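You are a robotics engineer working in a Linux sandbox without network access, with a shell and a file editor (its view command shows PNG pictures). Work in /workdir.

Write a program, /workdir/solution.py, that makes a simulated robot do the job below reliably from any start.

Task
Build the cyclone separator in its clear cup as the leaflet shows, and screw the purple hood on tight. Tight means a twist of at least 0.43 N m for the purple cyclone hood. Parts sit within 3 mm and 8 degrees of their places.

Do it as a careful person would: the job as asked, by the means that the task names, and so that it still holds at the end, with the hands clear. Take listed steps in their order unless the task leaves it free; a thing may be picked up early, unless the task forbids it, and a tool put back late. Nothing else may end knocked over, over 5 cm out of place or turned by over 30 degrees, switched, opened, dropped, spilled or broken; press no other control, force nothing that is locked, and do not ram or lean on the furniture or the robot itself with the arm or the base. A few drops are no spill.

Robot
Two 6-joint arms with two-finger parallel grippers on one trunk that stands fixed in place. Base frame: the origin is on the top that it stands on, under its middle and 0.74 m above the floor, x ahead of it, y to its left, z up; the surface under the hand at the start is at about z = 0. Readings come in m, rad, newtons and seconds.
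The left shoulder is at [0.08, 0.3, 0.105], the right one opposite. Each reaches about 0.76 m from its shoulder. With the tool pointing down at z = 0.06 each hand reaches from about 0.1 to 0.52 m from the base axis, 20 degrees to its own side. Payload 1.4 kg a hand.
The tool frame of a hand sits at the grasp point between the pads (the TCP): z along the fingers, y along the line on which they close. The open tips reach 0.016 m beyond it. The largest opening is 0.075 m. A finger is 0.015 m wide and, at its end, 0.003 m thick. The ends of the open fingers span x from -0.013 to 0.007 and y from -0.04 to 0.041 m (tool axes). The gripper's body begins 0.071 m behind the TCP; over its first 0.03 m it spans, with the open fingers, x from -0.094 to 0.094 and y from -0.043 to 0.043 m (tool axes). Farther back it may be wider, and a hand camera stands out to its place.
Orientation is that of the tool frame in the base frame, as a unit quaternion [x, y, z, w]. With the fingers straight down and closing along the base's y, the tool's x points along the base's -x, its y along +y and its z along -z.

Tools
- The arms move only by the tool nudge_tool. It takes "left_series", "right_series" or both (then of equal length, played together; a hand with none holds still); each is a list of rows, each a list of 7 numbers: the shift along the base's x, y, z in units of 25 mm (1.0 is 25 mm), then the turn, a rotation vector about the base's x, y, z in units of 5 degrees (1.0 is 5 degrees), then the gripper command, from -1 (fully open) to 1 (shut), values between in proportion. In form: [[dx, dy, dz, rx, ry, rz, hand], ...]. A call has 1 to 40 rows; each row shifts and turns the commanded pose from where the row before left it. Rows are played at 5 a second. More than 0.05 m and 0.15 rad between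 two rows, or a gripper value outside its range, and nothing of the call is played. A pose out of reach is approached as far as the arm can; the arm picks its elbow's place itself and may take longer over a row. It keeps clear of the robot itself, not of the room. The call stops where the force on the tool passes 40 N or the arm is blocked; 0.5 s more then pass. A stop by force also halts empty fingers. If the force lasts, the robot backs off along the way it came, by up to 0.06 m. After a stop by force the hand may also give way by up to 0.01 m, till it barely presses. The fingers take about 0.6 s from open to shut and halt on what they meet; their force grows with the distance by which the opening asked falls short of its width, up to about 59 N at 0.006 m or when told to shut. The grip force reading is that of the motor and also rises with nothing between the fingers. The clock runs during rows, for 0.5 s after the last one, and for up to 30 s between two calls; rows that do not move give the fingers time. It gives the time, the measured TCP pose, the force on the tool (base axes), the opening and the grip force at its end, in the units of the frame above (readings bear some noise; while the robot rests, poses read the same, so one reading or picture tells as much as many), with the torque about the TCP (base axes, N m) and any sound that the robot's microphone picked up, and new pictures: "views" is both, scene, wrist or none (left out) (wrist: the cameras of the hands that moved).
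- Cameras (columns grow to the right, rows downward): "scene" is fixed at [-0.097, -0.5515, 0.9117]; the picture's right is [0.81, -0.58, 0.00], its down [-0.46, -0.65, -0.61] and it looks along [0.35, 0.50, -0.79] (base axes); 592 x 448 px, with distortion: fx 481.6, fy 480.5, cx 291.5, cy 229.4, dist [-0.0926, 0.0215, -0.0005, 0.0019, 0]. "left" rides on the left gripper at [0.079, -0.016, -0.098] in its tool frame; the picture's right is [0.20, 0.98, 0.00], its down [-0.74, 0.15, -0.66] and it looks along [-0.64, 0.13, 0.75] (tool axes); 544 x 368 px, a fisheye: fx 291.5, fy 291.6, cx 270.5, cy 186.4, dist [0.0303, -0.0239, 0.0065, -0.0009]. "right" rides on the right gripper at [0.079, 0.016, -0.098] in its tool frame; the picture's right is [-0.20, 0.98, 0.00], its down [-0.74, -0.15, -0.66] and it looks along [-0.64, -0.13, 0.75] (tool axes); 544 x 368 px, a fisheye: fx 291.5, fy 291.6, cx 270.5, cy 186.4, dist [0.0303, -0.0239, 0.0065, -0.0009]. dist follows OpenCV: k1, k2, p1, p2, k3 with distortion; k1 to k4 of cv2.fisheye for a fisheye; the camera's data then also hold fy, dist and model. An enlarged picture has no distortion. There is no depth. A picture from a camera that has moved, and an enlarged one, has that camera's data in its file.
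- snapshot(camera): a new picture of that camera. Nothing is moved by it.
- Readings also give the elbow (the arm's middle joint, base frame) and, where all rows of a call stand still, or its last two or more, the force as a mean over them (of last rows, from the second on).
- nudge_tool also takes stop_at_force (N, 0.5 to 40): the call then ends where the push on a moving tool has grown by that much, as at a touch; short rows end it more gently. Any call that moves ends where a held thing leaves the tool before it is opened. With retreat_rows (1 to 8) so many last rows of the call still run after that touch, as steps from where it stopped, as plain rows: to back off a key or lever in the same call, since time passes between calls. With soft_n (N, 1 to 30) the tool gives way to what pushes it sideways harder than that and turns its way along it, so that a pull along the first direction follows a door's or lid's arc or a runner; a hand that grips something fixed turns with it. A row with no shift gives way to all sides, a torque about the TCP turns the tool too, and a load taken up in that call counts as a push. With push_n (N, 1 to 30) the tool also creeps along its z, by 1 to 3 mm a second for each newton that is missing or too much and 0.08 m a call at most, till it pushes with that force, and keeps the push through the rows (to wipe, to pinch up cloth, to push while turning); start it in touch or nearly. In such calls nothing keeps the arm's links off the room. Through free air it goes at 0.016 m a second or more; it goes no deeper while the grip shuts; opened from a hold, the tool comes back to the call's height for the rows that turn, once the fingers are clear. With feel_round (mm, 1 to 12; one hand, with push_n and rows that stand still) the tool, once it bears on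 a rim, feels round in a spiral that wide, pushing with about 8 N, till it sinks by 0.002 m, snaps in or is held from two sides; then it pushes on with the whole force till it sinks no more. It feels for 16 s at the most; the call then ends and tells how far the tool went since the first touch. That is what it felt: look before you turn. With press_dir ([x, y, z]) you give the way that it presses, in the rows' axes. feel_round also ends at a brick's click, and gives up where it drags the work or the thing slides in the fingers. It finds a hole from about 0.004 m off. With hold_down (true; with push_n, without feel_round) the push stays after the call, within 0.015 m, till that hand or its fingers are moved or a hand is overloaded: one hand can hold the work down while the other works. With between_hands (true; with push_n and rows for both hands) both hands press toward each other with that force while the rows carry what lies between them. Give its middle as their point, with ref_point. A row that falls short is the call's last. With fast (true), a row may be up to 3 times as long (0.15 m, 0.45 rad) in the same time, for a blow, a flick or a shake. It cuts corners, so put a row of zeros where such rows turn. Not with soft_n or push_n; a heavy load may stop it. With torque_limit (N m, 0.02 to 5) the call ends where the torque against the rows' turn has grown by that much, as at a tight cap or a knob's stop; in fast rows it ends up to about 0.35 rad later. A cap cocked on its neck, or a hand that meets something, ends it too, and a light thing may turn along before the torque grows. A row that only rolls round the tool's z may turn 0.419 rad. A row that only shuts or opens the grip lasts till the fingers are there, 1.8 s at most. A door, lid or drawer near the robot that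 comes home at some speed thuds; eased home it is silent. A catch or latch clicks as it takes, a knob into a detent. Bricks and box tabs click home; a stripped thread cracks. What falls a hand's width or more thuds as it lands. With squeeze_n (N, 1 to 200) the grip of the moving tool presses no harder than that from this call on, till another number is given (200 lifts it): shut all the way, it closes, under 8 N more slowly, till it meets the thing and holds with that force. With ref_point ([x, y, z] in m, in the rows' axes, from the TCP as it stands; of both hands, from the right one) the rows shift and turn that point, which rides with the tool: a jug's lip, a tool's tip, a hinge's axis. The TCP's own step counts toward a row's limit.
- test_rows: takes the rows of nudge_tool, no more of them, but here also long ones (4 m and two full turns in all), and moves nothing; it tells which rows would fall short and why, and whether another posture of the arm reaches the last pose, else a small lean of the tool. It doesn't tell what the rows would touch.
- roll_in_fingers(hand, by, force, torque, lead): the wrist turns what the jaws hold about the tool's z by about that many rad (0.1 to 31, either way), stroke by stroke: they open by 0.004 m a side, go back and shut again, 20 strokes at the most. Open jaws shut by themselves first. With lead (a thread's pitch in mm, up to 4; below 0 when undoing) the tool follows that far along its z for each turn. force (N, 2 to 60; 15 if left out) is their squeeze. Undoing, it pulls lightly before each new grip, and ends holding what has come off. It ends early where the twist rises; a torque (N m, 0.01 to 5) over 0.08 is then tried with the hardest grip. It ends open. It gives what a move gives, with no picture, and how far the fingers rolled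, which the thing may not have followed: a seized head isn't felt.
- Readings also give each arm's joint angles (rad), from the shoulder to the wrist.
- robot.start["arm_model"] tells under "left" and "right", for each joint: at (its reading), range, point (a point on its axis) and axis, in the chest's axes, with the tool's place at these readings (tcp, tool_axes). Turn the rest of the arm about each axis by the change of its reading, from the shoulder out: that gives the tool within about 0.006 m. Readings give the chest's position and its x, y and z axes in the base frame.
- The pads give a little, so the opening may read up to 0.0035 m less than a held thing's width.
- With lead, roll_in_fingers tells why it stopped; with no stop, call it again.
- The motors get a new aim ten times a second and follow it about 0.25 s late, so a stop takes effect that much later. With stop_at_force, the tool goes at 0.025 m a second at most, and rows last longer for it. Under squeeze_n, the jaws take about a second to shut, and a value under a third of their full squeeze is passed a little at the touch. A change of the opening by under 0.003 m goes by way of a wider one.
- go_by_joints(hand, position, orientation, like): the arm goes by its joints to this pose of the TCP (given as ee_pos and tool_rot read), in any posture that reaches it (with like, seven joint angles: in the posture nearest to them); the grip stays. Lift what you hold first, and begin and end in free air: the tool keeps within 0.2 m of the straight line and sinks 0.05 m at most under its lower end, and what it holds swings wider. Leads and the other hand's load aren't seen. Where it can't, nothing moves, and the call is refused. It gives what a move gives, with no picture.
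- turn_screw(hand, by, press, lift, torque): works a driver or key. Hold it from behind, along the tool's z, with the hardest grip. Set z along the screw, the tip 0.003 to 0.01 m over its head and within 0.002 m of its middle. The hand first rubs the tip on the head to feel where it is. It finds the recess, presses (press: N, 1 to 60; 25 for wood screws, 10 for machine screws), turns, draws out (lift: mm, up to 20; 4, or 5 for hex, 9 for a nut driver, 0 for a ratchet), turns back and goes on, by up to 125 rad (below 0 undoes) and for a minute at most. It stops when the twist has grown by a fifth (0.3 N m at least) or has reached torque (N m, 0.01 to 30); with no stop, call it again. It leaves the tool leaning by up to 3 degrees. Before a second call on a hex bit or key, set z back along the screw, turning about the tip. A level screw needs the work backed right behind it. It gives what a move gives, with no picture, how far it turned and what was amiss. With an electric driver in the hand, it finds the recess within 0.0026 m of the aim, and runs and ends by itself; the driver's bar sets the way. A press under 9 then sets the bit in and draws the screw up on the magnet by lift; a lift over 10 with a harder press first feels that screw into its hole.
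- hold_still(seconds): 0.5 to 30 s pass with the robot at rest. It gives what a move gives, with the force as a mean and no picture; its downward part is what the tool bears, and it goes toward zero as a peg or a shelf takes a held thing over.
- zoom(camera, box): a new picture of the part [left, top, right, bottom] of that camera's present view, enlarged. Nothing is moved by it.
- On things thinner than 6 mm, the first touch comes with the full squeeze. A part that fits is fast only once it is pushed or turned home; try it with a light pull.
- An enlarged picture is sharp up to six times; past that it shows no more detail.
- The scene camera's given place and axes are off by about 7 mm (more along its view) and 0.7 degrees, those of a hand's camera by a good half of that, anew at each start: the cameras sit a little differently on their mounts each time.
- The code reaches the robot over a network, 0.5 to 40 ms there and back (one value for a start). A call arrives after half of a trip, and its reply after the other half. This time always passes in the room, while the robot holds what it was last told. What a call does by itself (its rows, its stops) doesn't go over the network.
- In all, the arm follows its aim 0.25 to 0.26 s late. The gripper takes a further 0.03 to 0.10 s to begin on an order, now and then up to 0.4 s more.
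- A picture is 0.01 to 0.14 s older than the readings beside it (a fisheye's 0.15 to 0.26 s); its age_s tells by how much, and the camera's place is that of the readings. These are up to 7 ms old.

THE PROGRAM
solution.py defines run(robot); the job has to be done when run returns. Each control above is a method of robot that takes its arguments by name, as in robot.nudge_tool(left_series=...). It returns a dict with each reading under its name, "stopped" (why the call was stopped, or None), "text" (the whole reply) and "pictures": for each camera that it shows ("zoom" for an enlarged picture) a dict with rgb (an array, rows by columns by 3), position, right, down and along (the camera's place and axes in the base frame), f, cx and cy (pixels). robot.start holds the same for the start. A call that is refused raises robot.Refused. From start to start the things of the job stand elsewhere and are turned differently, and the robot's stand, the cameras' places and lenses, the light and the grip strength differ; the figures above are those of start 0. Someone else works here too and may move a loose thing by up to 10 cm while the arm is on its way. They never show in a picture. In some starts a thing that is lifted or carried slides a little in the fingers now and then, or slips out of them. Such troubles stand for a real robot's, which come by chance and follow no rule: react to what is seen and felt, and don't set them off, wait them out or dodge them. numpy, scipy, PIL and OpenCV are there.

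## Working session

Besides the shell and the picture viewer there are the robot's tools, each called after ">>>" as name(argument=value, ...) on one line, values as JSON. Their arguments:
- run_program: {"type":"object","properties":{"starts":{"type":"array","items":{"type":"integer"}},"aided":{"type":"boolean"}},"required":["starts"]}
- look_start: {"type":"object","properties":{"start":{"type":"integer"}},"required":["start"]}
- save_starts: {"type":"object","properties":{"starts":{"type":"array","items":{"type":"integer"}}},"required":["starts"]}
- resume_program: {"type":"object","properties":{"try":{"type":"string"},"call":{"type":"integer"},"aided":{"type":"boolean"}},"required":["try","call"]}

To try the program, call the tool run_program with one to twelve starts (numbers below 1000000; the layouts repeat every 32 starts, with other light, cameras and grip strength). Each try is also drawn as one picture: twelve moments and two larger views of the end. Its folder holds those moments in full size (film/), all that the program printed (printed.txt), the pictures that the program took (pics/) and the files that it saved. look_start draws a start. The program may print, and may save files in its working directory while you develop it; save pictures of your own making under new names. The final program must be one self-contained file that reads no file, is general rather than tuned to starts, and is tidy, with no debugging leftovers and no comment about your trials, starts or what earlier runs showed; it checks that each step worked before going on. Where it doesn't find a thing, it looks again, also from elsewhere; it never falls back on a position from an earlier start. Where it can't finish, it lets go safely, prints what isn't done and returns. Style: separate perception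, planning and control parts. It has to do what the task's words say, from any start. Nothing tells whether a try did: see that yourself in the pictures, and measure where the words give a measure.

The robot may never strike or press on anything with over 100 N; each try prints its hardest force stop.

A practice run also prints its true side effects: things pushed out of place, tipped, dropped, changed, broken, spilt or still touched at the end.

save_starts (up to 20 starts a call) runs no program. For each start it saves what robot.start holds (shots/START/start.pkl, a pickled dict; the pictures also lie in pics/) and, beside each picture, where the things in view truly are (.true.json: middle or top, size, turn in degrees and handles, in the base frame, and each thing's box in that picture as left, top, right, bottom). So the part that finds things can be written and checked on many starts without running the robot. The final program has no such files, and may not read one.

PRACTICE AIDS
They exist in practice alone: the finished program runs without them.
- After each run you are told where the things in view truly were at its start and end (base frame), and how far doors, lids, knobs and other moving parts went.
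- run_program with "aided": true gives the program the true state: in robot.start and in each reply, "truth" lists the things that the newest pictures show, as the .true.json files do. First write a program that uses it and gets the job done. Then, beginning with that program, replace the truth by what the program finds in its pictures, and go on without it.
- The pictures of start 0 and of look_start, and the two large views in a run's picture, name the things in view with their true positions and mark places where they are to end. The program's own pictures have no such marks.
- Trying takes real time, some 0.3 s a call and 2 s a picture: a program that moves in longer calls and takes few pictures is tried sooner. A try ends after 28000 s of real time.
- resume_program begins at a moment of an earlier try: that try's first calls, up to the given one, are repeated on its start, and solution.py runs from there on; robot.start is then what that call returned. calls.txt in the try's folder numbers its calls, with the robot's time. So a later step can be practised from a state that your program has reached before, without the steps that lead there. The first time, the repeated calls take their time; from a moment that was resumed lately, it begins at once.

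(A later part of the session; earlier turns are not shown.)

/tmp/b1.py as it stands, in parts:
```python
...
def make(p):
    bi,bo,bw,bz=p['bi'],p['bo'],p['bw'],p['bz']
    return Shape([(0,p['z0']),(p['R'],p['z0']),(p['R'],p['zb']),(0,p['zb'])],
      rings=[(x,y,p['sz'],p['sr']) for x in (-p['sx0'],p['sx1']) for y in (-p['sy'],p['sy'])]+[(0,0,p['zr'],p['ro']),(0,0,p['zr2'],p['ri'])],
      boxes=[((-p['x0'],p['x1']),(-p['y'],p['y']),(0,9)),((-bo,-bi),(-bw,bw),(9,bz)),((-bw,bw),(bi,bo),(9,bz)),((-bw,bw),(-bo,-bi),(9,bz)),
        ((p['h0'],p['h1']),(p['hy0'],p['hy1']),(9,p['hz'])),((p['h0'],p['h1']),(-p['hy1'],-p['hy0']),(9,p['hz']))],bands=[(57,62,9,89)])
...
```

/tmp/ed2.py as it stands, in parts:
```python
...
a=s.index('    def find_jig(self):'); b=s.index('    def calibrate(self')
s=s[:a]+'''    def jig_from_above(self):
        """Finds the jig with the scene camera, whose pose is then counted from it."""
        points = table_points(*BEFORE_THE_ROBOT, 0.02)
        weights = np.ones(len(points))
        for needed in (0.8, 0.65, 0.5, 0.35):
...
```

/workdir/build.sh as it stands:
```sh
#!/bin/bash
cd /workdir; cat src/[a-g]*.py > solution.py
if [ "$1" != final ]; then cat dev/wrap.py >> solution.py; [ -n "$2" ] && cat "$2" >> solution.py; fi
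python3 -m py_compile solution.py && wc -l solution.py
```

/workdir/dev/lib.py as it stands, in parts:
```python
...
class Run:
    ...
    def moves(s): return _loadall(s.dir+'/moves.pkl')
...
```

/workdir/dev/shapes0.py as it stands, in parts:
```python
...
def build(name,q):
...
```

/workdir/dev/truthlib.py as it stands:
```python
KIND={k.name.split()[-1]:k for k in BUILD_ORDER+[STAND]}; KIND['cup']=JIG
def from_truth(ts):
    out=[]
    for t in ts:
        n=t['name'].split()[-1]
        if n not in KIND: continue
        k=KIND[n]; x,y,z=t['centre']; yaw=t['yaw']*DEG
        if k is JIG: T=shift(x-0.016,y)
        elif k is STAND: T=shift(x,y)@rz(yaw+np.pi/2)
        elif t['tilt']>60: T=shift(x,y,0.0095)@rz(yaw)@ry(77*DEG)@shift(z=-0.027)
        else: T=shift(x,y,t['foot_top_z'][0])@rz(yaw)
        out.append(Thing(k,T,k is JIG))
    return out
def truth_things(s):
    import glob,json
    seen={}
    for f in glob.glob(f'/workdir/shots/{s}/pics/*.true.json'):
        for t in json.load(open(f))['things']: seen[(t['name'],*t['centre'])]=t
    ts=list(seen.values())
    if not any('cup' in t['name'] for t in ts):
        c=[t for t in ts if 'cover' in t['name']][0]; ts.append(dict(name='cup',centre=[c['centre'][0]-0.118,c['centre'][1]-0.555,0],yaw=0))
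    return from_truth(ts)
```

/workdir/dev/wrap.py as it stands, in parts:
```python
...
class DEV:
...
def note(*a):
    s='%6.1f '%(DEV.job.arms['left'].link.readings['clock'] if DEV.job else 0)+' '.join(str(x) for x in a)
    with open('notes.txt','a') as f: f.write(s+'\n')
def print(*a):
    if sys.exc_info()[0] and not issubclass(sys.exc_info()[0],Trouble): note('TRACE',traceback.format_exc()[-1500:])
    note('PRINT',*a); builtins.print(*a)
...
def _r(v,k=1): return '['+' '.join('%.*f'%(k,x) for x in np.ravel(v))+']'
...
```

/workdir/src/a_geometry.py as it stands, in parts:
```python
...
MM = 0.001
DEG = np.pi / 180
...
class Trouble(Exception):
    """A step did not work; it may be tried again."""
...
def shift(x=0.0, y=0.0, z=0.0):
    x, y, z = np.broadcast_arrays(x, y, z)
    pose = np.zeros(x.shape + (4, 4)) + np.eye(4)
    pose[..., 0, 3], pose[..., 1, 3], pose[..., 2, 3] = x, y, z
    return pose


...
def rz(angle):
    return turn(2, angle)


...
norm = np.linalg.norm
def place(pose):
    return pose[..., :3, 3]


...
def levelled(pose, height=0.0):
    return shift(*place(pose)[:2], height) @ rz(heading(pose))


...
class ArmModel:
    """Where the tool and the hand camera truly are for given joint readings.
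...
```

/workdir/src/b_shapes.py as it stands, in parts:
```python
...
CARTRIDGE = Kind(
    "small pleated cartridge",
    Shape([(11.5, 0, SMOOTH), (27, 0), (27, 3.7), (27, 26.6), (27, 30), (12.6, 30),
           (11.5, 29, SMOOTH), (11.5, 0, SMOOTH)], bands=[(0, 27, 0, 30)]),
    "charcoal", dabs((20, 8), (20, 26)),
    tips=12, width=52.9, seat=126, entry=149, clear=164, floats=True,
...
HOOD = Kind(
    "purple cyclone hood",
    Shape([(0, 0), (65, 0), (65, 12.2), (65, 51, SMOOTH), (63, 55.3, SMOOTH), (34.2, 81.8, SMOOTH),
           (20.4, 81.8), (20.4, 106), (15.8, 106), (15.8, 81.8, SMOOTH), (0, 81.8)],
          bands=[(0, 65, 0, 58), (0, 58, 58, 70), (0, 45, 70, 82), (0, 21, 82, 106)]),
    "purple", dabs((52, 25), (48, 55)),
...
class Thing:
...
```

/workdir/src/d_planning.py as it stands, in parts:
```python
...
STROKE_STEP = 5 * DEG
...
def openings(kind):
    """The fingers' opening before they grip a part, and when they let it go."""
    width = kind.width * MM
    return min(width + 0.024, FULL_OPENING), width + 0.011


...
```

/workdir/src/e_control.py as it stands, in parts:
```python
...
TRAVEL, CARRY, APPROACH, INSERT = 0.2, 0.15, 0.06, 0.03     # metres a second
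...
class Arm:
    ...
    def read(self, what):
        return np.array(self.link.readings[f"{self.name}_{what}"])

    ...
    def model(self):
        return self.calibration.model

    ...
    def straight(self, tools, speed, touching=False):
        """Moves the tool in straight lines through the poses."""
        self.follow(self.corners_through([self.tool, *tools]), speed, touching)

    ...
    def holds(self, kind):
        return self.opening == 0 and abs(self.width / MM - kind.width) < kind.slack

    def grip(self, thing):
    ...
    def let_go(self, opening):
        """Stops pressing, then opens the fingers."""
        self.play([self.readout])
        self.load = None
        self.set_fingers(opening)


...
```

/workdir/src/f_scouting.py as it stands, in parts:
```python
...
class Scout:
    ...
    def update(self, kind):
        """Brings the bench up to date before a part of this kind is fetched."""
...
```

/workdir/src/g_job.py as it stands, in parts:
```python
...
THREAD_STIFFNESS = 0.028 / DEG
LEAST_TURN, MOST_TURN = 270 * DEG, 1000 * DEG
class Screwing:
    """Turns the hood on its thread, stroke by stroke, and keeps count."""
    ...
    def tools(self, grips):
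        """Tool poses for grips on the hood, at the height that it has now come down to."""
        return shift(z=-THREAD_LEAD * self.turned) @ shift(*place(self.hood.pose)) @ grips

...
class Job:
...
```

```bash
cd /workdir && sed -n 165,400p src/d_planning.py
```

```text
    joints = joints[joint_room(joints) > 0.07]
    return joints[space.clearance(joints, FULL_OPENING) > BERTH]


# =============================================================================
# Planning: which hand grips a part how
# =============================================================================

PITCHES = np.arange(-30, 61, 5) * DEG
ALL_PITCHES = np.arange(-180, 180, 5) * DEG
SPINS = np.arange(24) * 15 * DEG
SKEWS = span(45, 15) * DEG
BACK_OFF = shift(z=-0.045)
LOOK_ABOVE = 0.007
LIFT = 0.025
LEAST_ROOM = 0.01
DETOUR_COST = 12.0
HIGHEST_COST = 45.0
STROKE_STEP = 5 * DEG
PRESS, TOUCH = 0.007, 0.001     # how far the aim goes beyond a seat: to press home, to set down


@dataclass
class Spot:
    """Where a part is to be put, and the heights above it that matter on the way."""
    pose: np.ndarray
    entry: float = 0.005
    clear: float = LIFT
    final: bool = False
    period: float = 0.0
    depth: float = PRESS
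    neighbours: tuple = ()      # things that may come to stand round it

    def above(self, height):
        return shift(z=height) @ self.pose


@dataclass
class Move:
    """One pick and place; the grip is the tool's pose in the part's frame."""
    cost: float
    hand: str
    thing: Thing
    grip: np.ndarray
    spot: Spot

    @property
    def tool(self):
        return self.thing.pose @ self.grip


def openings(kind):
    """The fingers' opening before they grip a part, and when they let it go."""
    width = kind.width * MM
    return min(width + 0.024, FULL_OPENING), width + 0.011


def grips(kind):
    """Tool poses in the part's frame: a row for each way to hold it, a column for each spin."""
    pitch, side = grid(ALL_PITCHES if kind.lying else PITCHES, (-1, 1) if kind.aside else (0,))
    height = (kind.tips + 5 * np.cos(pitch) + 6.5 * np.abs(np.sin(pitch))) * MM
    ways = shift(0, side * kind.aside * MM, height) @ pointing(0, pitch) @ shift(*-PAD)
    return rz(SPINS) @ ways[:, None]


def posture_cost(space, tools, opening, load=None, target=None):
    """What speaks against each tool pose: tight room, joint limits, a long reach."""
    joints = space.model.solve(tools)
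    room = joint_room(joints)
    valid = room > LEAST_ROOM
    cost = np.full(room.shape, np.inf)
    if valid.any():
        clear = space.clearance(joints[valid], opening, load, target)
        reach = norm((place(tools[valid]) - space.model.foot)[:, :2], axis=1)
        cost[valid] = np.where(clear > 0, (0.02 / np.clip(clear, 1e-4, 0.02)) ** 2 - 1, np.inf)
        cost[valid] += (np.maximum(0.15 / room[valid], 1) ** 2 - 1 + ((reach - 0.3) / 0.25) ** 2
                        + (joints[valid][:, 5] / (90 * DEG)) ** 2)
    return cost


def worst_cost(space, stages, opening, target):
    """The highest cost over the stages; the fingers should close along a level line."""
    slant = np.abs(stages[0][..., 2, 1])
    cost = np.where(slant < np.sin(31 * DEG), (slant / 0.2) ** 2, np.inf)
    for tools in stages:
        cost[joint_room(space.model.solve(tools)) < LEAST_ROOM] = np.inf
    for tools in stages:
        viable = np.isfinite(cost)
        cost[viable] = np.maximum(cost[viable],
                                  posture_cost(space, tools[viable], opening, target=target))
    return cost


def lift_height(space, thing, pose):
    """How far a part has to go straight up from the pose to be free of all else."""
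    hull = thing.at(pose).hull
    near = [other for other in space.things if other is not thing
            and norm(other.middle - place(pose)) < other.kind.shape.size + 0.15]
    for height in np.arange(LIFT, 0.1, 0.01):
        if all(other.distance(hull + (0, 0, height)).min() > TIGHT for other in near):
            break
    return height


def pick_cost(space, thing, pose, grip):
    tools = pose @ grip
    lifted = shift(z=lift_height(space, thing, pose)) @ tools
    cost = worst_cost(space, [tools, tools @ BACK_OFF, lifted], openings(thing.kind)[0], thing)
    pitch = np.arctan2(-grip[..., 2, 0], -grip[..., 2, 2])
    return cost + np.minimum(((pitch - 22 * DEG) / (20 * DEG)) ** 2, 6)


def over_spot(model, kind, spot, grip):
    """The tool with the part over the assembly, leaning it as little as the reach allows."""
    out = (place(spot.pose) - model.foot) * (1, 1, 0)
    axis = np.cross(out / norm(out), (0, 0, 1))
    tools = None
    for lean in np.array([18, 12, 6, 0]) * DEG:
        part = spot.above(spot.clear + kind.shape.radius * np.sin(lean))
        option = twist(np.r_[0, 0, 0, axis * lean], place(part)) @ part @ grip
        fits = joint_room(model.solve(option)) > 0.06
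        tools = option if tools is None else np.where(fits[..., None, None], option, tools)
    return tools


def place_cost(space, thing, spot, grip):
    tools = spot.pose @ grip
    stages = [tools, tools @ BACK_OFF, spot.above(spot.entry + LOOK_ABOVE) @ grip,
              over_spot(space.model, thing.kind, spot, grip)]
    return worst_cost(space.among(spot.neighbours), stages, openings(thing.kind)[1], thing)


def spin_to(target, pose, period):
    """The turn about the target's axis that it allows and that is nearest to the pose."""
    spin = heading(inv(target) @ pose)
    return round(spin / period) * period if period else spin


def tool_for(arm, target, period):
    """The tool pose that brings the arm's load to the target with the least turning."""
    return target @ rz(spin_to(target, arm.held.pose, period)) @ inv(arm.load.pose)


def pairings(period):
    """Which spins at the pick (rows) go with which at the place (columns)."""
    if not period:
        return np.zeros((len(SPINS), len(SPINS)))
    return np.where(np.abs(wrap(SPINS[:, None] - SPINS, period)) < DEG, 0, np.inf)


def least_sum(picking, placing):
    """The cost of the best move, from the costs of each way of holding at both its ends."""
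    return (picking + placing).min(-1)


class MovePlanner:
    """Finds the best way of bringing parts to spots, in the world as it stands."""

    def __init__(self, spaces):
        self.spaces = spaces
        self.known = {}

    def table(self, cost_of, thing, where):
        """The costs of picking at a pose, or of placing at a spot, by hand, way and spin."""
        grip, picks = grips(thing.kind), cost_of is pick_cost
        pose = where if picks else where.pose
        key = (pose.tobytes(), thing if picks else len(where.neighbours))
            costs = np.array([cost_of(space, thing, where, grip) for space in self.spaces.values()])
            self.known[key] = np.where(costs < HIGHEST_COST, costs, np.inf)
        return self.known[key] + [space.aversion(pose @ grip) for space in self.spaces.values()]

    def picking(self, things, poses):
        return np.array([self.table(pick_cost, thing, pose).min(2).ravel()
                         for thing, pose in zip(things, poses)])

    def placing(self, thing, spots):
        return np.array([self.table(place_cost, thing, spot).min(2).ravel() for spot in spots])

    def pose_to_grip(self, thing):
        """A lying part that is hard to get at is gripped askew, and turns as the fingers close."""
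        if tilt(thing.pose) < 45 * DEG:
            return thing.pose
        pivot = place(thing.pose @ shift(z=thing.kind.tips * MM))
        poses = twist(np.outer(SKEWS, (0, 0, 0, 0, 0, 1)), pivot) @ thing.pose
        return poses[(self.picking(itertools.repeat(thing), poses).min(1)
                      + 20 * np.abs(SKEWS)).argmin()]

    def direct(self, thing, pose, spot):
        """The best single move from the pose to the spot."""
        cost = (self.table(pick_cost, thing, pose)[..., None] + pairings(spot.period)
                + self.table(place_cost, thing, spot)[:, :, None])
        hand, way, spin, _ = np.unravel_index(cost.argmin(), cost.shape)
        grip = inv(thing.pose) @ pose @ grips(thing.kind)[way, spin]
        return Move(cost.min(), list(self.spaces)[hand], thing, grip, spot)

    def match(self, things, spots):
        """The part and spot to begin with: the pair that would lose most by waiting."""
        crowded = [replace(spot, neighbours=[Thing(things[0].kind, other.pose, fixed=True)
                                             for other in spots if other is not spot])
                   for spot in spots] if len(spots) > 1 else spots
        picking = self.picking(things, [thing.pose for thing in things])[:, None]
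        now, later = (np.minimum(least_sum(picking, self.placing(things[0], ends)), HIGHEST_COST)
                      for ends in (spots, crowded))
        urgency = later - 1.5 * now
        i, j = max(zip(*linear_sum_assignment(now + 0.5 * later)), key=lambda pair: urgency[pair])
        return things[i], spots[j]

    def first_move(self, thing, spot, stopovers):
        """The first move on the best way to the spot, which may lead over two stopovers."""
        pose = self.pose_to_grip(thing)
        direct = self.direct(thing, pose, spot)
        if direct.cost < DETOUR_COST + 6 or not stopovers:
            return direct
        picking = self.picking(itertools.repeat(thing), [other.pose for other in stopovers])
        placing = self.placing(thing, stopovers)
        onward = least_sum(picking, self.placing(thing, [spot])) + DETOUR_COST
        hops = least_sum(picking[:, None], placing) + DETOUR_COST
        onward = np.minimum(onward, (hops + onward).min(1))
        whole = least_sum(self.picking([thing], [pose]), placing) + onward
        if whole.min() < direct.cost:
            return self.direct(thing, pose, stopovers[whole.argmin()])
        return direct


def screwing_stroke(spaces, hood):
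    """The hand and the grips, in clockwise order, of the best stroke on the hood."""
    yaws = -np.arange(72 + 20) * STROKE_STEP
    grip = rz(yaws) @ grips(HOOD)[:, :1]
    tools = shift(*place(hood.pose)) @ grip
    best = (np.inf, None, None)
    for hand, space in spaces.items():
        stages = [tools, shift(z=0.006) @ tools, tools @ BACK_OFF]
        cost = worst_cost(space, stages, openings(HOOD)[0], hood)
        cost += ((PITCHES[:, None] - 20 * DEG) / (20 * DEG)) ** 2 + space.aversion(tools)
        for count in (21, 17, 13, 9):
```

```bash
cd /workdir && python3 - <<'E'
exec(open('/workdir/dev/lib.py').read())
R=Run('47.2072'); v=R.views[-1]; print(v['meta']); 
for t in v['truth']: print(t)
print({h:{k:(x if np.size(x)<7 else '...') for k,x in a.items()} for h,a in v['arms'].items()})
m=R.moves[-1]; print(m.keys())
E
sed -n '/^class ArmModel/,/^def /p' src/a_geometry.py; sed -n '/^class Lens/,/^class View/p' src/c1_views.py; sed -n 400,420p src/d_planning.py; sed -n 594,605p runs/047_start2072/calls.txt
```

```text
{'position': array([ 0.144, -0.257,  0.26 ]), 'right': array([-0.1  ,  0.989,  0.107]), 'down': array([ 0.231, -0.081,  0.97 ]), 'along': array([ 0.968,  0.122, -0.22 ]), 'f': 598.1, 'cx': 287.0, 'cy': 471.4, 'age_s': 0.237}
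{'name': 'grey dust tube', 'centre': [0.292, -0.235, 0.048], 'size': [0.051, 0.051, 0.067], 'yaw': -143.0, 'tilt': 0, 'foot_top_z': [0.014, 0.081]}
{'name': 'orange dust skirt', 'centre': [0.292, -0.234, 0.059], 'size': [0.1, 0.1, 0.028], 'yaw': -25.0, 'tilt': 0, 'foot_top_z': [0.045, 0.073]}
{'name': 'mesh shroud', 'centre': [0.292, -0.235, 0.084], 'size': [0.121, 0.121, 0.05], 'yaw': -101.0, 'tilt': 0, 'foot_top_z': [0.059, 0.109]}
{'name': 'white cone deck', 'centre': [0.292, -0.234, 0.102], 'size': [0.104, 0.102, 0.02], 'yaw': 31.0, 'tilt': 0, 'foot_top_z': [0.092, 0.112]}
{'name': 'yellow cyclone cone', 'centre': [0.291, -0.199, 0.095], 'size': [0.024, 0.023, 0.054], 'yaw': -103.0, 'tilt': 0, 'foot_top_z': [0.068, 0.122]}
{'name': 'yellow cyclone cone', 'centre': [0.322, -0.252, 0.095], 'size': [0.024, 0.023, 0.054], 'yaw': 94.0, 'tilt': 0, 'foot_top_z': [0.068, 0.122]}
{'name': 'yellow cyclone cone', 'centre': [0.322, -0.217, 0.095], 'size': [0.024, 0.023, 0.054], 'yaw': 12.0, 'tilt': 0, 'foot_top_z': [0.068, 0.122]}
{'name': 'yellow cyclone cone', 'centre': [0.261, -0.217, 0.095], 'size': [0.024, 0.023, 0.054], 'yaw': -65.0, 'tilt': 0, 'foot_top_z': [0.068, 0.122]}
{'name': 'yellow cyclone cone', 'centre': [0.292, -0.27, 0.095], 'size': [0.024, 0.023, 0.054], 'yaw': -149.0, 'tilt': 0, 'foot_top_z': [0.068, 0.122]}
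{'name': 'yellow cyclone cone', 'centre': [0.262, -0.253, 0.095], 'size': [0.024, 0.023, 0.054], 'yaw': 59.0, 'tilt': 0, 'foot_top_z': [0.068, 0.122]}
{'name': 'blue vortex disc', 'centre': [0.292, -0.235, 0.131], 'size': [0.1, 0.1, 0.036], 'yaw': 151.0, 'tilt': 0, 'foot_top_z': [0.113, 0.149]}
{'name': 'small pleated cartridge', 'centre': [0.292, -0.235, 0.141], 'size': [0.054, 0.054, 0.03], 'yaw': 94.0, 'tilt': 0, 'foot_top_z': [0.126, 0.156]}
{'name': 'purple cyclone hood', 'centre': [0.292, -0.235, 0.138], 'size': [0.13, 0.13, 0.106], 'yaw': 57.0, 'tilt': 0, 'foot_top_z': [0.085, 0.191]}
{'name': 'clear cyclone cup', 'centre': [0.308, -0.235, 0.049], 'size': [0.122, 0.153, 0.08], 'yaw': -90.0, 'tilt': 0, 'foot_top_z': [0.009, 0.089]}
{'name': 'cone stand', 'centre': [0.282, -0.43, 0.02], 'size': [0.15, 0.1, 0.04], 'yaw': -90.0, 'tilt': 0, 'foot_top_z': [0.0, 0.04]}
{'name': 'cyclone leaflet', 'centre': [0.636, -0.235, 0.133], 'size': [0.42, 0.193, 0.265], 'yaw': -90.0, 'tilt': 0, 'foot_top_z': [0.0, 0.265]}
{'left': {'joints': array([-2.453,  0.258,  1.635,  0.037,  1.574, -0.009]), 'readout': array([-2.456,  0.258,  1.635,  0.037,  1.574, -0.009]), 'trend': array([-1,  1,  1, -1,  1, -1]), 'errors': '...', 'mount': '...', 'width': 0.0749, 'force': array([ 0.6, -1.4, -0.5])}, 'right': {'joints': array([ 0.297, -0.546,  1.876,  1.173,  1.602,  0.019]), 'readout': array([ 0.3  , -0.546,  1.876,  1.173,  1.602,  0.019]), 'trend': array([ 1, -1, -1,  1,  1,  1]), 'errors': '...', 'mount': '...', 'width': 0.0513, 'force': array([ 0.4, -0.5, -0.3])}}
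dict_keys(['arm', 'q0', 'aim0', 'trend0', 'lags', 'corners', 'speed', 'touching', 'q', 'aim', 'trend', 'load'])
class ArmModel:
    """Where the tool and the hand camera truly are for given joint readings.

    The 18 errors are six joint offsets, a twist of the arm's base and a twist
    of the camera on its mount.
    """

    def __init__(self, side, mount, errors=np.zeros(18)):
        self.side, self.nominal_mount, self.errors = side, mount, errors
        self.foot = BASE * (1, side, 0)
        self.base = twist(errors[6:12], self.foot)
        self.mount = twist(errors[12:], place(mount)) @ mount

    def changed(self, step):
        return ArmModel(self.side, self.nominal_mount, self.errors + step)

    def links(self, joints):
        true = joints + self.errors[:6] + sag(joints)
        return [self.base @ pose for pose in link_poses(self.side, true)]

    def tool(self, joints):
        return self.links(joints)[3]

    def camera(self, joints):
        return self.tool(joints) @ self.mount

    def solve(self, tool):
        joints = backward(self.side, inv(self.base) @ tool) - self.errors[:6]
        return joints - sag(joints)
class Lens:
    """Maps points in a camera's own frame to pixels."""

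    def __init__(self, picture):
        self.height, self.width = picture["rgb"].shape[:2]
        self.focal = np.array([picture["f"], picture.get("fy", picture["f"])])
        self.centre = np.array([picture["cx"], picture["cy"]])
        self.model, self.dist = picture.get("model"), picture.get("dist")

    def pixels(self, points):
        flat, depth = points[..., :2], points[..., 2:]
        if self.model == "fisheye":
            r = norm(flat, axis=-1, keepdims=True) + 1e-12
            angle = np.minimum(np.arctan2(r, depth), 1.6)
            flat = flat / r * angle * np.polyval([*self.dist[::-1], 1], angle ** 2)
        else:
            flat = flat / np.maximum(depth, 1e-4)
            if self.model:
                k1, k2, p1, p2, k3 = self.dist
                x, y = flat[..., :1], flat[..., 1:]
                r2 = x * x + y * y
                flat = (flat * (np.polyval([k3, k2, k1, 1], r2) + 2 * p1 * y + 2 * p2 * x)
                        + r2 * (p2, p1))
        return flat * self.focal + self.centre

    def inside(self, pixels, border=3):
        return ((pixels > border) & (pixels < np.subtract((self.width, self.height), border + 1))
                ).all(-1)

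    def box_round(self, points, least):
        """A square box inside the picture that holds as many of the points as it can."""
        size = np.array([self.width, self.height])
        pixels = np.clip(self.pixels(points), 0, size)
        low, high = pixels.min(0), pixels.max(0)
        half = np.clip((high - low).max() / 2 + 4, least / 2, size.min() / 2)
        middle = np.clip((low + high) / 2, half, size - half)
        return [int(value) for value in (*(middle - half), *(middle + half))]


def reported_pose(picture):
    return frame([picture["right"], picture["down"], picture["along"]], picture["position"])


class View:
        for count in (21, 17, 13, 9):
            worst = np.lib.stride_tricks.sliding_window_view(cost, count, axis=1).max(-1)
            way, first = np.unravel_index(worst.argmin(), worst.shape)
            total = worst[way, first] + 100 / count
            if total < best[0]:
                best = (total, hand, grip[way, first:first + count])
    return best[1:]
594 569.0 s zoom
595 569.0 s zoom
596 569.1 s zoom
597 570.5 s nudge_tool
598 570.6 s test_rows
599 573.4 s nudge_tool
600 573.4 s snapshot
601 573.5 s zoom
602 573.8 s test_rows
603 575.5 s nudge_tool
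604 576.5 s nudge_tool
605 578.0 s nudge_tool
```

```bash
cd /workdir && cat > dev/mkresume.py <<'E'
"""mkresume.py RUN.START [variant.py] -> /tmp/resume_extra.py : goes on from the moment when the cartridge was accepted"""
exec(open('/workdir/dev/lib.py').read())
import base64
R=Run(sys.argv[1]); L=R.log
i=max(i for i,e in enumerate(L) if e['name']=='measure_seated' and R.call(i)[1][1].kind is CARTRIDGE)
_,a,r=R.call(i); v=R.views[a[0].num]
things=[(t.kind.name,t.pose,t.fixed) for t in a[2]]+[(CARTRIDGE.name,levelled(r.pose,CARTRIDGE.seat*MM),True)]
calls=[l.split() for l in open(R.dir+'/calls.txt') if l[0].isdigit()]
call=max(int(c[0]) for c in calls if float(c[1])<=v['clock']+0.051 and c[3]=='zoom' and int(c[0])<=min(int(c[0]) for c in calls if c[3]=='zoom' and abs(float(c[1])-v['clock'])<0.06))
moves=R.moves; arms={}
for h,x in v['arms'].items():
    m=min((m for m in moves if m['arm']==h),key=lambda m:np.abs(m['q']-x['readout']).max()+1e-9)
    arms[h]=dict(x,aim=m['aim'],lags=m['lags'])
metas={c:next(w['meta'] for w in R.views if w['camera']==c and 'dist' in w['meta']) for c in ('scene','left','right')}
sizes={c:cv2.imread(R.dir+'/pics/000_%s.png'%c).shape for c in metas}
scene_pose=[w['pose'] for w in R.views if w['camera']=='scene'][-1]
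tints={}
for e in range(len(L)):
    if L[e]['name'] in('find','has_left','find_moved','measure_loose'):
        pass
state=dict(things=things,arms=arms,metas=metas,sizes=sizes,scene_pose=scene_pose,active=v['camera'],true_jig=R.true_jig,
           tints={c:None for c in metas})
for e in range(i,0,-1):
    _,aa,_=R.call(e); w=aa[0][-1] if isinstance(aa[0],list) and aa[0] else aa[0]
    if isinstance(w,View) and state['tints'][w.info['camera']] is None: state['tints'][w.info['camera']]=w.table_tint
    if e<i-60: break
open('/tmp/resume_extra.py','w').write('''
import base64
STATE=pickle.loads(base64.b64decode(%r))
'''%base64.b64encode(pickle.dumps(state))+open('/workdir/dev/resumed.py').read()+(open(sys.argv[2]).read() if len(sys.argv)>2 else ''))
print(R.dir.split('/')[-1],'call',call)
E
cat > dev/resumed.py <<'E'
KINDS={k.name:k for k in list(globals().values()) if isinstance(k,Kind)}
def report(job,tag):
    link=job.arms['left'].link; link.call('snapshot',camera=job.mover.active.name if job.mover.active else 'scene'); T={}
    for t in DEV.truth: T.setdefault(t['name'].split()[-1],[]).append(t)
    s=''
    for n in 'cup hood tube skirt shroud deck cone disc cartridge'.split():
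        if n in T and (n!='cone' or len(T[n])==6):
            p=(np.mean([t['centre'] for t in T[n]],0)-place(DEV.true_jig))*1000-(16*(n=='cup'),0,0)
            if norm(p[:2])<9: s+=' %s(%.*f,%.*f)'%(n[:2],n=='cone',p[0],n=='cone',p[1])+('y%d'%T[n][0]['yaw'] if n in('cup','deck','cartridge') else '')+('t%d'%T[n][0]['tilt'] if T[n][0]['tilt'] else '')+('z%.0f'%p[2] if n=='hood' else '')
    note('REPORT',tag,s); builtins.print('%-8s'%tag,s)
def run(robot):
    start=dict(robot.start); S=STATE
    start['pictures']={c:dict(m,rgb=np.zeros(S['sizes'][c],np.uint8)) for c,m in S['metas'].items()}
    class R:
        def __getattr__(s,n): return getattr(robot,n)
    r=R(); r.start=start
    if 'left_joint angles' not in start: start.update(robot.hold_still(seconds=0.5),pictures=start['pictures'])
    DEV.true_jig=S['true_jig']; job=Job(r)
    for h,x in S['arms'].items():
        a=job.arms[h]; a.calibration.model=ArmModel(a.side,x['mount'],x['errors']); a.calibration.sightings=[0]*3
        a.trend,a.aim,a.lags=x['trend'],x['aim'],x['lags']; a.opening=x['width']
        if h!=S['active']: a.parking=a.joints
    job.mover.active=job.arms[S['active']]
    job.bench.things=[Thing(KINDS[k],p,f) for k,p,f in S['things']]; job.bench.jig=job.bench.things[0]
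    job.eyes.scene_pose=S['scene_pose']
    for c,t in S['tints'].items():
        if t is not None: job.eyes.table_tints[c].append(t)
    job.mover.rise=job.scout.survey=lambda:None
    def after(cls,name,when=lambda *a:True):
        f=getattr(cls,name)
        def g(s,*a,**k):
            out=f(s,*a,**k)
            if when(s,*a): report(job,name)
            return out
        setattr(cls,name,g)
    after(Job,'lower'); after(Arm,'let_go')
    if DETAILED: after(Arm,'grip'); after(Arm,'straight',lambda s,*a:job.screwing and s.load)
    report(job,'begin')
    try: job.run()
    except Exception: print(traceback.format_exc()[-1200:])
    report(job,'end')
DETAILED=True
E
python3 dev/mkresume.py 47.2072 && ./build.sh dev /tmp/resume_extra.py
```

```text
047_start2072 call 587
2740 solution.py
```

```bash
cd /workdir && sed -n 580,598p runs/047_start2072/calls.txt; grep -n "== inspect" runs/047_start2072/notes.txt | tail -2 | cut -c1-100
```

```text
580 560.0 s nudge_tool
581 561.0 s nudge_tool
582 562.3 s nudge_tool
583 563.6 s nudge_tool
584 564.4 s nudge_tool
585 565.7 s nudge_tool
586 567.5 s nudge_tool
587 567.5 s zoom
588 568.5 s zoom
589 568.6 s zoom
590 568.7 s zoom
591 568.8 s zoom
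592 568.8 s zoom
593 568.9 s zoom
594 569.0 s zoom
595 569.0 s zoom
596 569.1 s zoom
597 570.5 s nudge_tool
598 570.6 s test_rows
401: 567.5 == inspect 3s real 883 fixed True off [-0.2 -0.5 0.0] err[0.8 -0.5 0.0] tilt 0.0/0 true[2
424: 599.9 == inspect 2s real 945 fixed True off [-0.3 -0.7 0.0] err[-0.3 -0.5 0.5] tilt 0.0/0 true[
```

>>> resume_program(try="047_start2072", call=587, aided=true)

```text
start 2072: the program ran to its end; ended at 686 s after 131 calls; force stops 0; side effects: none; picture: runs/048_start2072/film.png
truly, at the start (base frame, m): grey dust tube middle [0.129, -0.11, 0.034], turned -115.0 degrees; orange dust skirt middle [0.162, 0.056, 0.014], turned 50.0 degrees; mesh shroud middle [0.371, -0.077, 0.025], turned -94.0 degrees; white cone deck middle [0.516, 0.076, 0.01], turned 36.0 degrees; yellow cyclone cone middle [0.361, -0.362, 0.027], turned -177.0 degrees; yellow cyclone cone middle [0.16, -0.221, 0.027], turned 117.0 degrees; yellow cyclone cone middle [0.268, -0.552, 0.027], turned -19.0 degrees; yellow cyclone cone middle [0.457, -0.188, 0.027], turned -32.0 degrees; yellow cyclone cone middle [0.114, -0.428, 0.01], turned -139.0 degrees; yellow cyclone cone middle [0.185, -0.494, 0.027], turned -23.0 degrees; blue vortex disc middle [0.455, -0.344, 0.018], turned 178.0 degrees; small pleated cartridge middle [0.234, -0.623, 0.015], turned 9.0 degrees; purple cyclone hood middle [0.428, -0.504, 0.053], turned 14.0 degrees; clear turbo brush cover middle [0.426, 0.32, 0.029], turned -90.0 degrees; red comb middle [0.302, 0.32, 0.024], turned -90.0 degrees; clear cyclone cup middle [0.308, -0.235, 0.049], turned -90.0 degrees
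truly, at the end (base frame, m): orange dust skirt middle [0.292, -0.234, 0.059], turned -26.0 degrees; mesh shroud middle [0.293, -0.235, 0.084], turned -102.0 degrees; white cone deck middle [0.293, -0.235, 0.102], turned 30.0 degrees; purple cyclone hood middle [0.292, -0.234, 0.132], turned -24.0 degrees; clear cyclone cup middle [0.308, -0.235, 0.049], turned -91.0 degrees; cone stand middle [0.282, -0.43, 0.02], turned -90.0 degrees; cyclone leaflet middle [0.636, -0.235, 0.133], turned -90.0 degrees
,0)y-90 ho(0,0)z136 tu(0,0) sk(0,1) sh(1,0) de(1,1)y31 co(0.5,0.3) di(1,0) ca(1,0)y93
straight  cu(0,0)y-91 ho(0,0)z136 tu(0,1) sk(0,1) sh(1,0) de(1,1)y30 co(0.5,0.5) di(1,0) ca(1,0)y93
straight  cu(0,0)y-91 ho(0,1)z136 tu(0,1) sk(0,1) sh(1,0) de(1,1)y30 co(0.5,0.5) di(1,0) ca(1,0)y93
straight  cu(0,0)y-91 ho(1,0)z136 tu(0,1) sk(0,1) sh(1,0) de(1,0)y30 co(0.8,0.3) di(1,0) ca(1,0)y93
straight  cu(0,0)y-91 ho(1,0)z135 tu(0,1) sk(0,1) sh(1,0) de(1,0)y30 co(0.7,0.3) di(1,0) ca(1,0)y93
let_go    cu(0,0)y-91 ho(0,0)z135 tu(0,1) sk(0,1) sh(1,0) de(1,0)y30 co(0.5,0.3) di(1,0) ca(1,0)y93
grip      cu(0,0)y-90 ho(0,0)z135 tu(0,0) sk(0,1) sh(1,0) de(1,0)y30 co(0.5,0.2) di(1,0) ca(1,0)y93
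straight  cu(0,0)y-91 ho(0,1)z135 tu(0,1) sk(0,1) sh(1,0) de(0,1)y30 co(0.3,0.5) di(1,0) ca(1,0)y93
straight  cu(0,0)y-91 ho(0,1)z134 tu(0,1) sk(0,1) sh(1,0) de(1,1)y30 co(0.5,0.5) di(1,0) ca(1,0)y93
straight  cu(0,0)y-91 ho(1,1)z135 tu(0,1) sk(1,1) sh(1,0) de(1,1)y30 co(1.0,0.5) di(1,0) ca(2,0)y93
straight  cu(0,0)y-91 ho(1,0)z134 tu(0,0) sk(1,1) sh(1,0) de(1,0)y30 co(1.0,-0.2) di(1,0) ca(2,-1)y93
let_go    cu(0,0)y-91 ho(0,0)z134 tu(0,1) sk(0,1) sh(1,0) de(1,0)y30 co(0.5,0.3) di(1,0) ca(1,0)y93
grip      cu(0,0)y-91 ho(0,1)z134 tu(0,1) sk(0,1) sh(1,0) de(1,0)y30 co(0.5,0.3) di(1,0) ca(1,0)y93
straight  cu(0,0)y-91 ho(0,1)z134 tu(0,1) sk(0,1) sh(1,0) de(1,0)y30 co(0.5,0.3) di(1,0) ca(1,0)y93
straight  cu(0,0)y-91 ho(1,0)z134 tu(0,1) sk(0,1) sh(1,0) de(1,0)y30 co(1.0,0.3) di(2,0) ca(2,0)y93
straight  cu(0,0)y-91 ho(1,0)z134 tu(0,0) sk(1,1) sh(1,0) de(1,0)y30 co(1.2,-0.3) di(2,0) ca(2,-1)y93
straight  cu(0,0)y-91 ho(1,0)z133 tu(0,0) sk(0,1) sh(1,0) de(1,0)y30 co(1.0,-0.3) di(2,-1) ca(2,-1)y93
straight  cu(0,0)y-91 ho(1,0)z133 tu(0,0) sk(0,1) sh(1,0) de(1,0)y30 co(1.0,-0.3) di(2,0) ca(2,-1)y93
let_go    cu(0,0)y-91 ho(0,0)z133 tu(0,0) sk(0,1) sh(1,0) de(1,0)y31 co(0.8,-0.3) di(1,0) ca(2,0)y93
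grip      cu(0,0)y-90 ho(1,0)z133 tu(0,0) sk(0,1) sh(1,0) de(1,0)y31 co(1.2,-0.3) di(2,-1) ca(2,-1)y93
straight  cu(0,0)y-91 ho(0,1)z133 tu(0,1) sk(0,1) sh(1,0) de(1,0)y30 co(1.0,-0.2) di(2,0) ca(2,0)y93
straight  cu(0,0)y-91 ho(0,1)z132 tu(0,1) sk(0,1) sh(1,0) de(1,0)y30 co(1.0,0.2) di(2,0) ca(2,0)y93
straight  cu(0,0)y-91 ho(1,1)z132 tu(0,1) sk(1,1) sh(1,1) de(1,1)y30 co(1.2,0.5) di(2,0) ca(2,0)y93
let_go    cu(0,0)y-91 ho(0,1)z132 tu(0,1) sk(0,1) sh(1,0) de(1,0)y30 co(1.0,0.2) di(2,0) ca(2,0)y93
end       cu(0,0)y-91 ho(0,1)z132 tu(0,1) sk(0,1) sh(1,0) de(1,0)y30 co(1.0,0.2) di(2,0) ca(2,0)y93
```

```bash
cd /workdir && head -24 runs/048_start2072/printed.txt
```

```text
begin     cu(0,0)y-90 tu(0,0) sk(0,1) sh(0,0) de(-1,0)y31 co(-0.7,0.2) di(0,0) ca(-1,0)y93
grip      cu(0,0)y-90 tu(0,0) sk(0,1) sh(0,0) de(-1,0)y31 co(-0.7,0.2) di(0,0) ca(-1,0)y93
lower     cu(0,0)y-90 ho(1,0)z139 tu(0,0) sk(0,1) sh(0,0) de(0,1)y31 co(-0.3,0.2) di(0,0) ca(0,0)y94
let_go    cu(0,0)y-90 ho(0,0)z138 tu(0,0) sk(0,1) sh(0,0) de(0,0)y31 co(-0.3,-0.0) di(0,0) ca(0,0)y94
grip      cu(0,0)y-90 ho(0,0)z138 tu(0,0) sk(0,1) sh(0,0) de(0,0)y31 co(-0.3,-0.0) di(0,0) ca(0,0)y94
straight  cu(0,0)y-90 ho(0,0)z138 tu(0,0) sk(0,1) sh(0,0) de(0,1)y31 co(-0.3,0.2) di(0,0) ca(0,0)y94
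straight  cu(0,0)y-91 ho(0,1)z138 tu(0,1) sk(0,1) sh(0,1) de(0,1)y30 co(-0.5,0.7) di(0,1) ca(0,1)y93
straight  cu(0,0)y-91 ho(1,0)z138 tu(0,1) sk(0,1) sh(1,1) de(0,1)y30 co(0.2,0.7) di(1,0) ca(1,0)y93
straight  cu(0,0)y-91 ho(1,0)z138 tu(0,0) sk(0,1) sh(0,0) de(0,1)y30 co(-0.2,0.5) di(0,0) ca(0,0)y93
let_go    cu(0,0)y-91 ho(0,0)z137 tu(0,0) sk(0,1) sh(0,0) de(0,1)y30 co(-0.2,0.5) di(0,0) ca(0,0)y93
grip      cu(0,0)y-90 ho(0,0)z137 tu(0,0) sk(0,1) sh(1,0) de(0,1)y31 co(-0.2,0.5) di(1,0) ca(0,0)y93
straight  cu(0,0)y-91 ho(0,1)z137 tu(0,1) sk(0,1) sh(0,1) de(0,1)y30 co(-0.2,0.7) di(0,0) ca(0,0)y93
straight  cu(0,0)y-91 ho(0,1)z137 tu(0,1) sk(0,1) sh(1,1) de(0,1)y30 co(0.0,0.5) di(1,0) ca(0,0)y93
straight  cu(0,0)y-91 ho(1,0)z137 tu(0,1) sk(0,1) sh(1,0) de(1,1)y30 co(0.5,0.5) di(1,0) ca(1,0)y93
straight  cu(0,0)y-91 ho(1,0)z137 tu(0,0) sk(1,1) sh(1,0) de(1,0)y30 co(0.5,0.3) di(1,0) ca(1,0)y93
let_go    cu(0,0)y-91 ho(0,0)z136 tu(0,1) sk(0,1) sh(1,0) de(1,1)y30 co(0.5,0.5) di(1,0) ca(1,0)y93
grip      cu(0,0)y-90 ho(0,0)z136 tu(0,0) sk(0,1) sh(1,0) de(1,1)y31 co(0.5,0.3) di(1,0) ca(1,0)y93
straight  cu(0,0)y-91 ho(0,0)z136 tu(0,1) sk(0,1) sh(1,0) de(1,1)y30 co(0.5,0.5) di(1,0) ca(1,0)y93
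straight  cu(0,0)y-91 ho(0,1)z136 tu(0,1) sk(0,1) sh(1,0) de(1,1)y30 co(0.5,0.5) di(1,0) ca(1,0)y93
straight  cu(0,0)y-91 ho(1,0)z136 tu(0,1) sk(0,1) sh(1,0) de(1,0)y30 co(0.8,0.3) di(1,0) ca(1,0)y93
straight  cu(0,0)y-91 ho(1,0)z135 tu(0,1) sk(0,1) sh(1,0) de(1,0)y30 co(0.7,0.3) di(1,0) ca(1,0)y93
let_go    cu(0,0)y-91 ho(0,0)z135 tu(0,1) sk(0,1) sh(1,0) de(1,0)y30 co(0.5,0.3) di(1,0) ca(1,0)y93
grip      cu(0,0)y-90 ho(0,0)z135 tu(0,0) sk(0,1) sh(1,0) de(1,0)y30 co(0.5,0.2) di(1,0) ca(1,0)y93
straight  cu(0,0)y-91 ho(0,1)z135 tu(0,1) sk(0,1) sh(1,0) de(0,1)y30 co(0.3,0.5) di(1,0) ca(1,0)y93
```

```bash
cd /workdir && python3 - <<'E'
s=open('dev/mkresume.py').read()
head,body=s.split("R=Run(sys.argv[1]); L=R.log\n")
body,tail=body.split("open('/tmp/resume_extra.py','w')")
new=head+"def make(name):\n    R=Run(name); L=R.log\n"+''.join('    '+l+'\n' for l in body.splitlines())+"""    state['clock']=v['clock']; print(R.dir.split('/')[-1],'call',call); return state
states=[make(n) for n in sys.argv[1:]]
open('/workdir/dev/states.py','w').write('''
import base64
STATES=pickle.loads(base64.b64decode(%r))
'''%base64.b64encode(pickle.dumps(states)))
"""
open('dev/mkresume.py','w').write(new)
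s=open('dev/resumed.py').read()
s=s.replace("S=STATE\n","S=min(STATES,key=lambda s:abs(s['clock']-start['clock']))\n").replace("DETAILED=True","DETAILED=False")
s=s.replace("note('REPORT',tag,s); builtins.print('%-8s'%tag,s)","note('REPORT',tag,s)\n    if tag in('begin','end'): builtins.print('%-8s'%tag,s)")
open('dev/resumed.py','w').write(s)
E
python3 dev/mkresume.py 47.2072 47.2061 47.2070 47.345 47.2069
cat > dev/variant.sh <<'E'
#!/bin/bash
# variant.sh PRESS_mm INWARD_mm SPEED
cd /workdir; cat dev/states.py dev/resumed.py > /tmp/resume_extra.py
cat >> /tmp/resume_extra.py <<F
def tighten(self, arm, stroke):
    out = (place(self.hood.pose) - arm.model.foot) * (1, 1, 0); out /= norm(out)
    while self.lacking > 0.03:
        if self.turned > MOST_TURN: raise Trouble("it does not get tight")
        arm.grip(self.hood)
        angle, end = 0.0, STROKE_STEP * (len(stroke) - 1)
        while self.lacking > 0.03 and angle < end - DEG:
            step = min(np.clip(self.lacking / THREAD_STIFFNESS, 3 * DEG, 20 * DEG), end - angle)
            way = self.tools(rz(-angle - step * np.r_[0.5, 1]) @ stroke[0])
            arm.straight(shift(*-$2*MM*out) @ shift(z=-$1*MM) @ way, $3, touching=True)
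            if not arm.holds(HOOD): raise Trouble("the fingers have slipped off")
            angle, self.turned = angle + step, self.turned + step
            self.moments.append(arm.read("moment")[2]); FORCES.append([arm.read('ft_force')@out,arm.read('ft_force')@np.cross((0,0,1),out),arm.read('ft_force')[2]])
        arm.let_go(openings(HOOD)[0])
        if self.lacking > 0.03: arm.straight(self.tools(stroke[::-4]), TRAVEL)
    builtins.print('turned %.0f last %.2f base %.2f'%(self.turned/DEG,self.moments[-1],np.median(self.moments[:12])),'F',_r(np.mean(FORCES,0)),_r(np.std(FORCES,0)),'out',_r(out))
FORCES=[]
Screwing.tighten=tighten
F
./build.sh dev /tmp/resume_extra.py
E
chmod +x dev/variant.sh; dev/variant.sh 7 2.5 TRAVEL
```

```text
047_start2072 call 587
047_start2061 call 465
2756 solution.py
Traceback (most recent call last):
  File "/workdir/dev/mkresume.py", line 29, in <module>
    states=[make(n) for n in sys.argv[1:]]
            ~~~~^^^
  File "/workdir/dev/mkresume.py", line 10, in make
    call=max(int(c[0]) for c in calls if float(c[1])<=v['clock']+0.051 and c[3]=='zoom' and int(c[0])<=min(int(c[0]) for c in calls if c[3]=='zoom' and abs(float(c[1])-v['clock'])<0.06))
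  File "/workdir/dev/mkresume.py", line 10, in <genexpr>
    call=max(int(c[0]) for c in calls if float(c[1])<=v['clock']+0.051 and c[3]=='zoom' and int(c[0])<=min(int(c[0]) for c in calls if c[3]=='zoom' and abs(float(c[1])-v['clock'])<0.06))
                                                                                                       ~~~^^^^^^^^^^^^^^^^^^^^^^^^^^^^^^^^^^^^^^^^^^^^^^^^^^^^^^^^^^^^^^^^^^^^^^^^^^^^^^^
ValueError: min() iterable argument is empty
cat: dev/states.py: No such file or directory
```

```bash
cd /workdir && python3 - <<'E'
import re
s=open('dev/mkresume.py').read()
line=[l for l in s.splitlines() if l.strip().startswith('call=max')][0]
s=s.replace(line,"    call=min(int(c[0]) for c in calls if c[3]=='zoom' and float(c[1])>v['clock']-0.2)")
open('dev/mkresume.py','w').write(s)
E
python3 dev/mkresume.py 47.2072 47.2061 47.2070 47.345 47.2069 | tee /tmp/calls.txt; while read r _ c; do sed -n "$((c-1)),$((c+1))p" runs/$r/calls.txt | tr '\n' '|'; echo; done < /tmp/calls.txt; dev/variant.sh 7 2.5 TRAVEL
```

```text
047_start2072 call 587
047_start2061 call 465
047_start2070 call 590
047_start345 call 603
047_start2069 call 481
586 567.5 s nudge_tool|587 567.5 s zoom|588 568.5 s zoom|
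464 493.4 s nudge_tool|465 493.4 s zoom|466 494.7 s zoom|
589 588.8 s snapshot|590 590.3 s zoom|591 590.9 s zoom|
602 677.4 s nudge_tool|603 677.4 s zoom|604 678.5 s zoom|
480 512.1 s nudge_tool|481 512.1 s zoom|482 513.2 s zoom|
2759 solution.py
```

>>> resume_program(try="047_start2072", call=587, aided=true)

```text
start 2072: the program ran to its end; ended at 686 s after 101 calls; force stops 0; side effects: none; picture: runs/049_start2072/film.png
truly, at the start (base frame, m): grey dust tube middle [0.129, -0.11, 0.034], turned -115.0 degrees; orange dust skirt middle [0.162, 0.056, 0.014], turned 50.0 degrees; mesh shroud middle [0.371, -0.077, 0.025], turned -94.0 degrees; white cone deck middle [0.516, 0.076, 0.01], turned 36.0 degrees; yellow cyclone cone middle [0.361, -0.362, 0.027], turned -177.0 degrees; yellow cyclone cone middle [0.16, -0.221, 0.027], turned 117.0 degrees; yellow cyclone cone middle [0.268, -0.552, 0.027], turned -19.0 degrees; yellow cyclone cone middle [0.457, -0.188, 0.027], turned -32.0 degrees; yellow cyclone cone middle [0.114, -0.428, 0.01], turned -139.0 degrees; yellow cyclone cone middle [0.185, -0.494, 0.027], turned -23.0 degrees; blue vortex disc middle [0.455, -0.344, 0.018], turned 178.0 degrees; small pleated cartridge middle [0.234, -0.623, 0.015], turned 9.0 degrees; purple cyclone hood middle [0.428, -0.504, 0.053], turned 14.0 degrees; clear turbo brush cover middle [0.426, 0.32, 0.029], turned -90.0 degrees; red comb middle [0.302, 0.32, 0.024], turned -90.0 degrees; clear cyclone cup middle [0.308, -0.235, 0.049], turned -90.0 degrees
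truly, at the end (base frame, m): orange dust skirt middle [0.293, -0.234, 0.059], turned -26.0 degrees; purple cyclone hood middle [0.292, -0.235, 0.132], turned -21.0 degrees; clear cyclone cup middle [0.308, -0.235, 0.049], turned -91.0 degrees; cone stand middle [0.282, -0.43, 0.02], turned -90.0 degrees; cyclone leaflet middle [0.636, -0.235, 0.133], turned -90.0 degrees
begin     cu(0,0)y-90 sk(0,1) sh(0,0) de(-1,0)y31 di(0,0) ca(-1,0)y93
turned 454 last 0.64 base 0.07 F [-0.9 -1.0 2.9] [1.3 1.0 1.6] out [1.0 0.2 0.0]
end       cu(0,0)y-91 ho(0,0)z132 sk(1,1) sh(1,0) de(1,0)y30 di(1,1) ca(1,1)y93
```

>>> resume_program(try="047_start2061", call=465, aided=true)

```text
start 2061: the program ran to its end; ended at 614 s after 98 calls; force stops 0; side effects: none; picture: runs/050_start2061/film.png
truly, at the start (base frame, m): grey dust tube middle [0.44, -0.325, 0.034], turned -60.0 degrees; orange dust skirt middle [0.217, -0.055, 0.014], turned -56.0 degrees; mesh shroud middle [0.417, -0.142, 0.025], turned 24.0 degrees; white cone deck middle [0.567, 0.048, 0.01], turned -68.0 degrees; yellow cyclone cone middle [0.182, -0.306, 0.027], turned 37.0 degrees; yellow cyclone cone middle [0.267, -0.203, 0.027], turned 87.0 degrees; yellow cyclone cone middle [0.318, -0.643, 0.027], turned 65.0 degrees; yellow cyclone cone middle [0.091, -0.47, 0.027], turned 80.0 degrees; yellow cyclone cone middle [0.192, -0.546, 0.027], turned -93.0 degrees; yellow cyclone cone middle [0.357, -0.465, 0.027], turned 81.0 degrees; blue vortex disc middle [0.455, -0.505, 0.018], turned -67.0 degrees; small pleated cartridge middle [0.086, -0.645, 0.015], turned -47.0 degrees; purple cyclone hood middle [0.555, -0.658, 0.053], turned 88.0 degrees; clear turbo brush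 cover middle [0.426, 0.22, 0.029], turned -90.0 degrees; clear cyclone cup middle [0.308, -0.335, 0.049], turned -90.0 degrees; red comb middle [0.302, 0.22, 0.024], turned -90.0 degrees
truly, at the end (base frame, m): grey dust tube middle [0.293, -0.335, 0.048], turned -66.0 degrees; orange dust skirt middle [0.293, -0.335, 0.059], turned -122.0 degrees; mesh shroud middle [0.292, -0.335, 0.084], turned -3.0 degrees; white cone deck middle [0.293, -0.334, 0.102], turned -91.0 degrees; purple cyclone hood middle [0.292, -0.335, 0.132], turned 22.0 degrees; clear cyclone cup middle [0.308, -0.335, 0.049], turned -90.0 degrees; turbo brush shell middle [0.308, 0.445, 0.026], turned -90.0 degrees; cone stand middle [0.282, -0.53, 0.02], turned -90.0 degrees; small brush roll middle [0.262, 0.67, 0.034], turned -90.0 degrees; green turbine middle [0.343, 0.671, 0.034], turned -90.0 degrees; bearing block middle [0.247, 0.252, 0.022], turned -90.0 degrees; hose neck middle [0.44, 0.635, 0.034], turned -90.0 degrees; axle board middle [0.357, 0.67, 0.019], turned -90.0 degrees; red comb middle [0.302, 0.22, 0.024], turned -90.0 degrees; comb board middle [0.272, 0.22, 0.011], turned -90.0 degrees; bearing block middle [0.247, 0.188, 0.022], turned -90.0 degrees
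begin     cu(0,0)y-90 tu(0,0) sk(1,0) sh(0,1) de(0,1)y-91 co(-0.5,1.0) di(0,1) ca(0,1)y29
turned 451 last 0.64 base 0.07 F [-0.8 -1.3 3.0] [1.0 1.1 2.1] out [1.0 -0.1 0.0]
end       cu(0,0)y-90 ho(0,0)z132 tu(1,0) sk(1,0) sh(0,0) de(1,1)y-91 co(0.5,1.0) di(0,0) ca(0,0)y27
```

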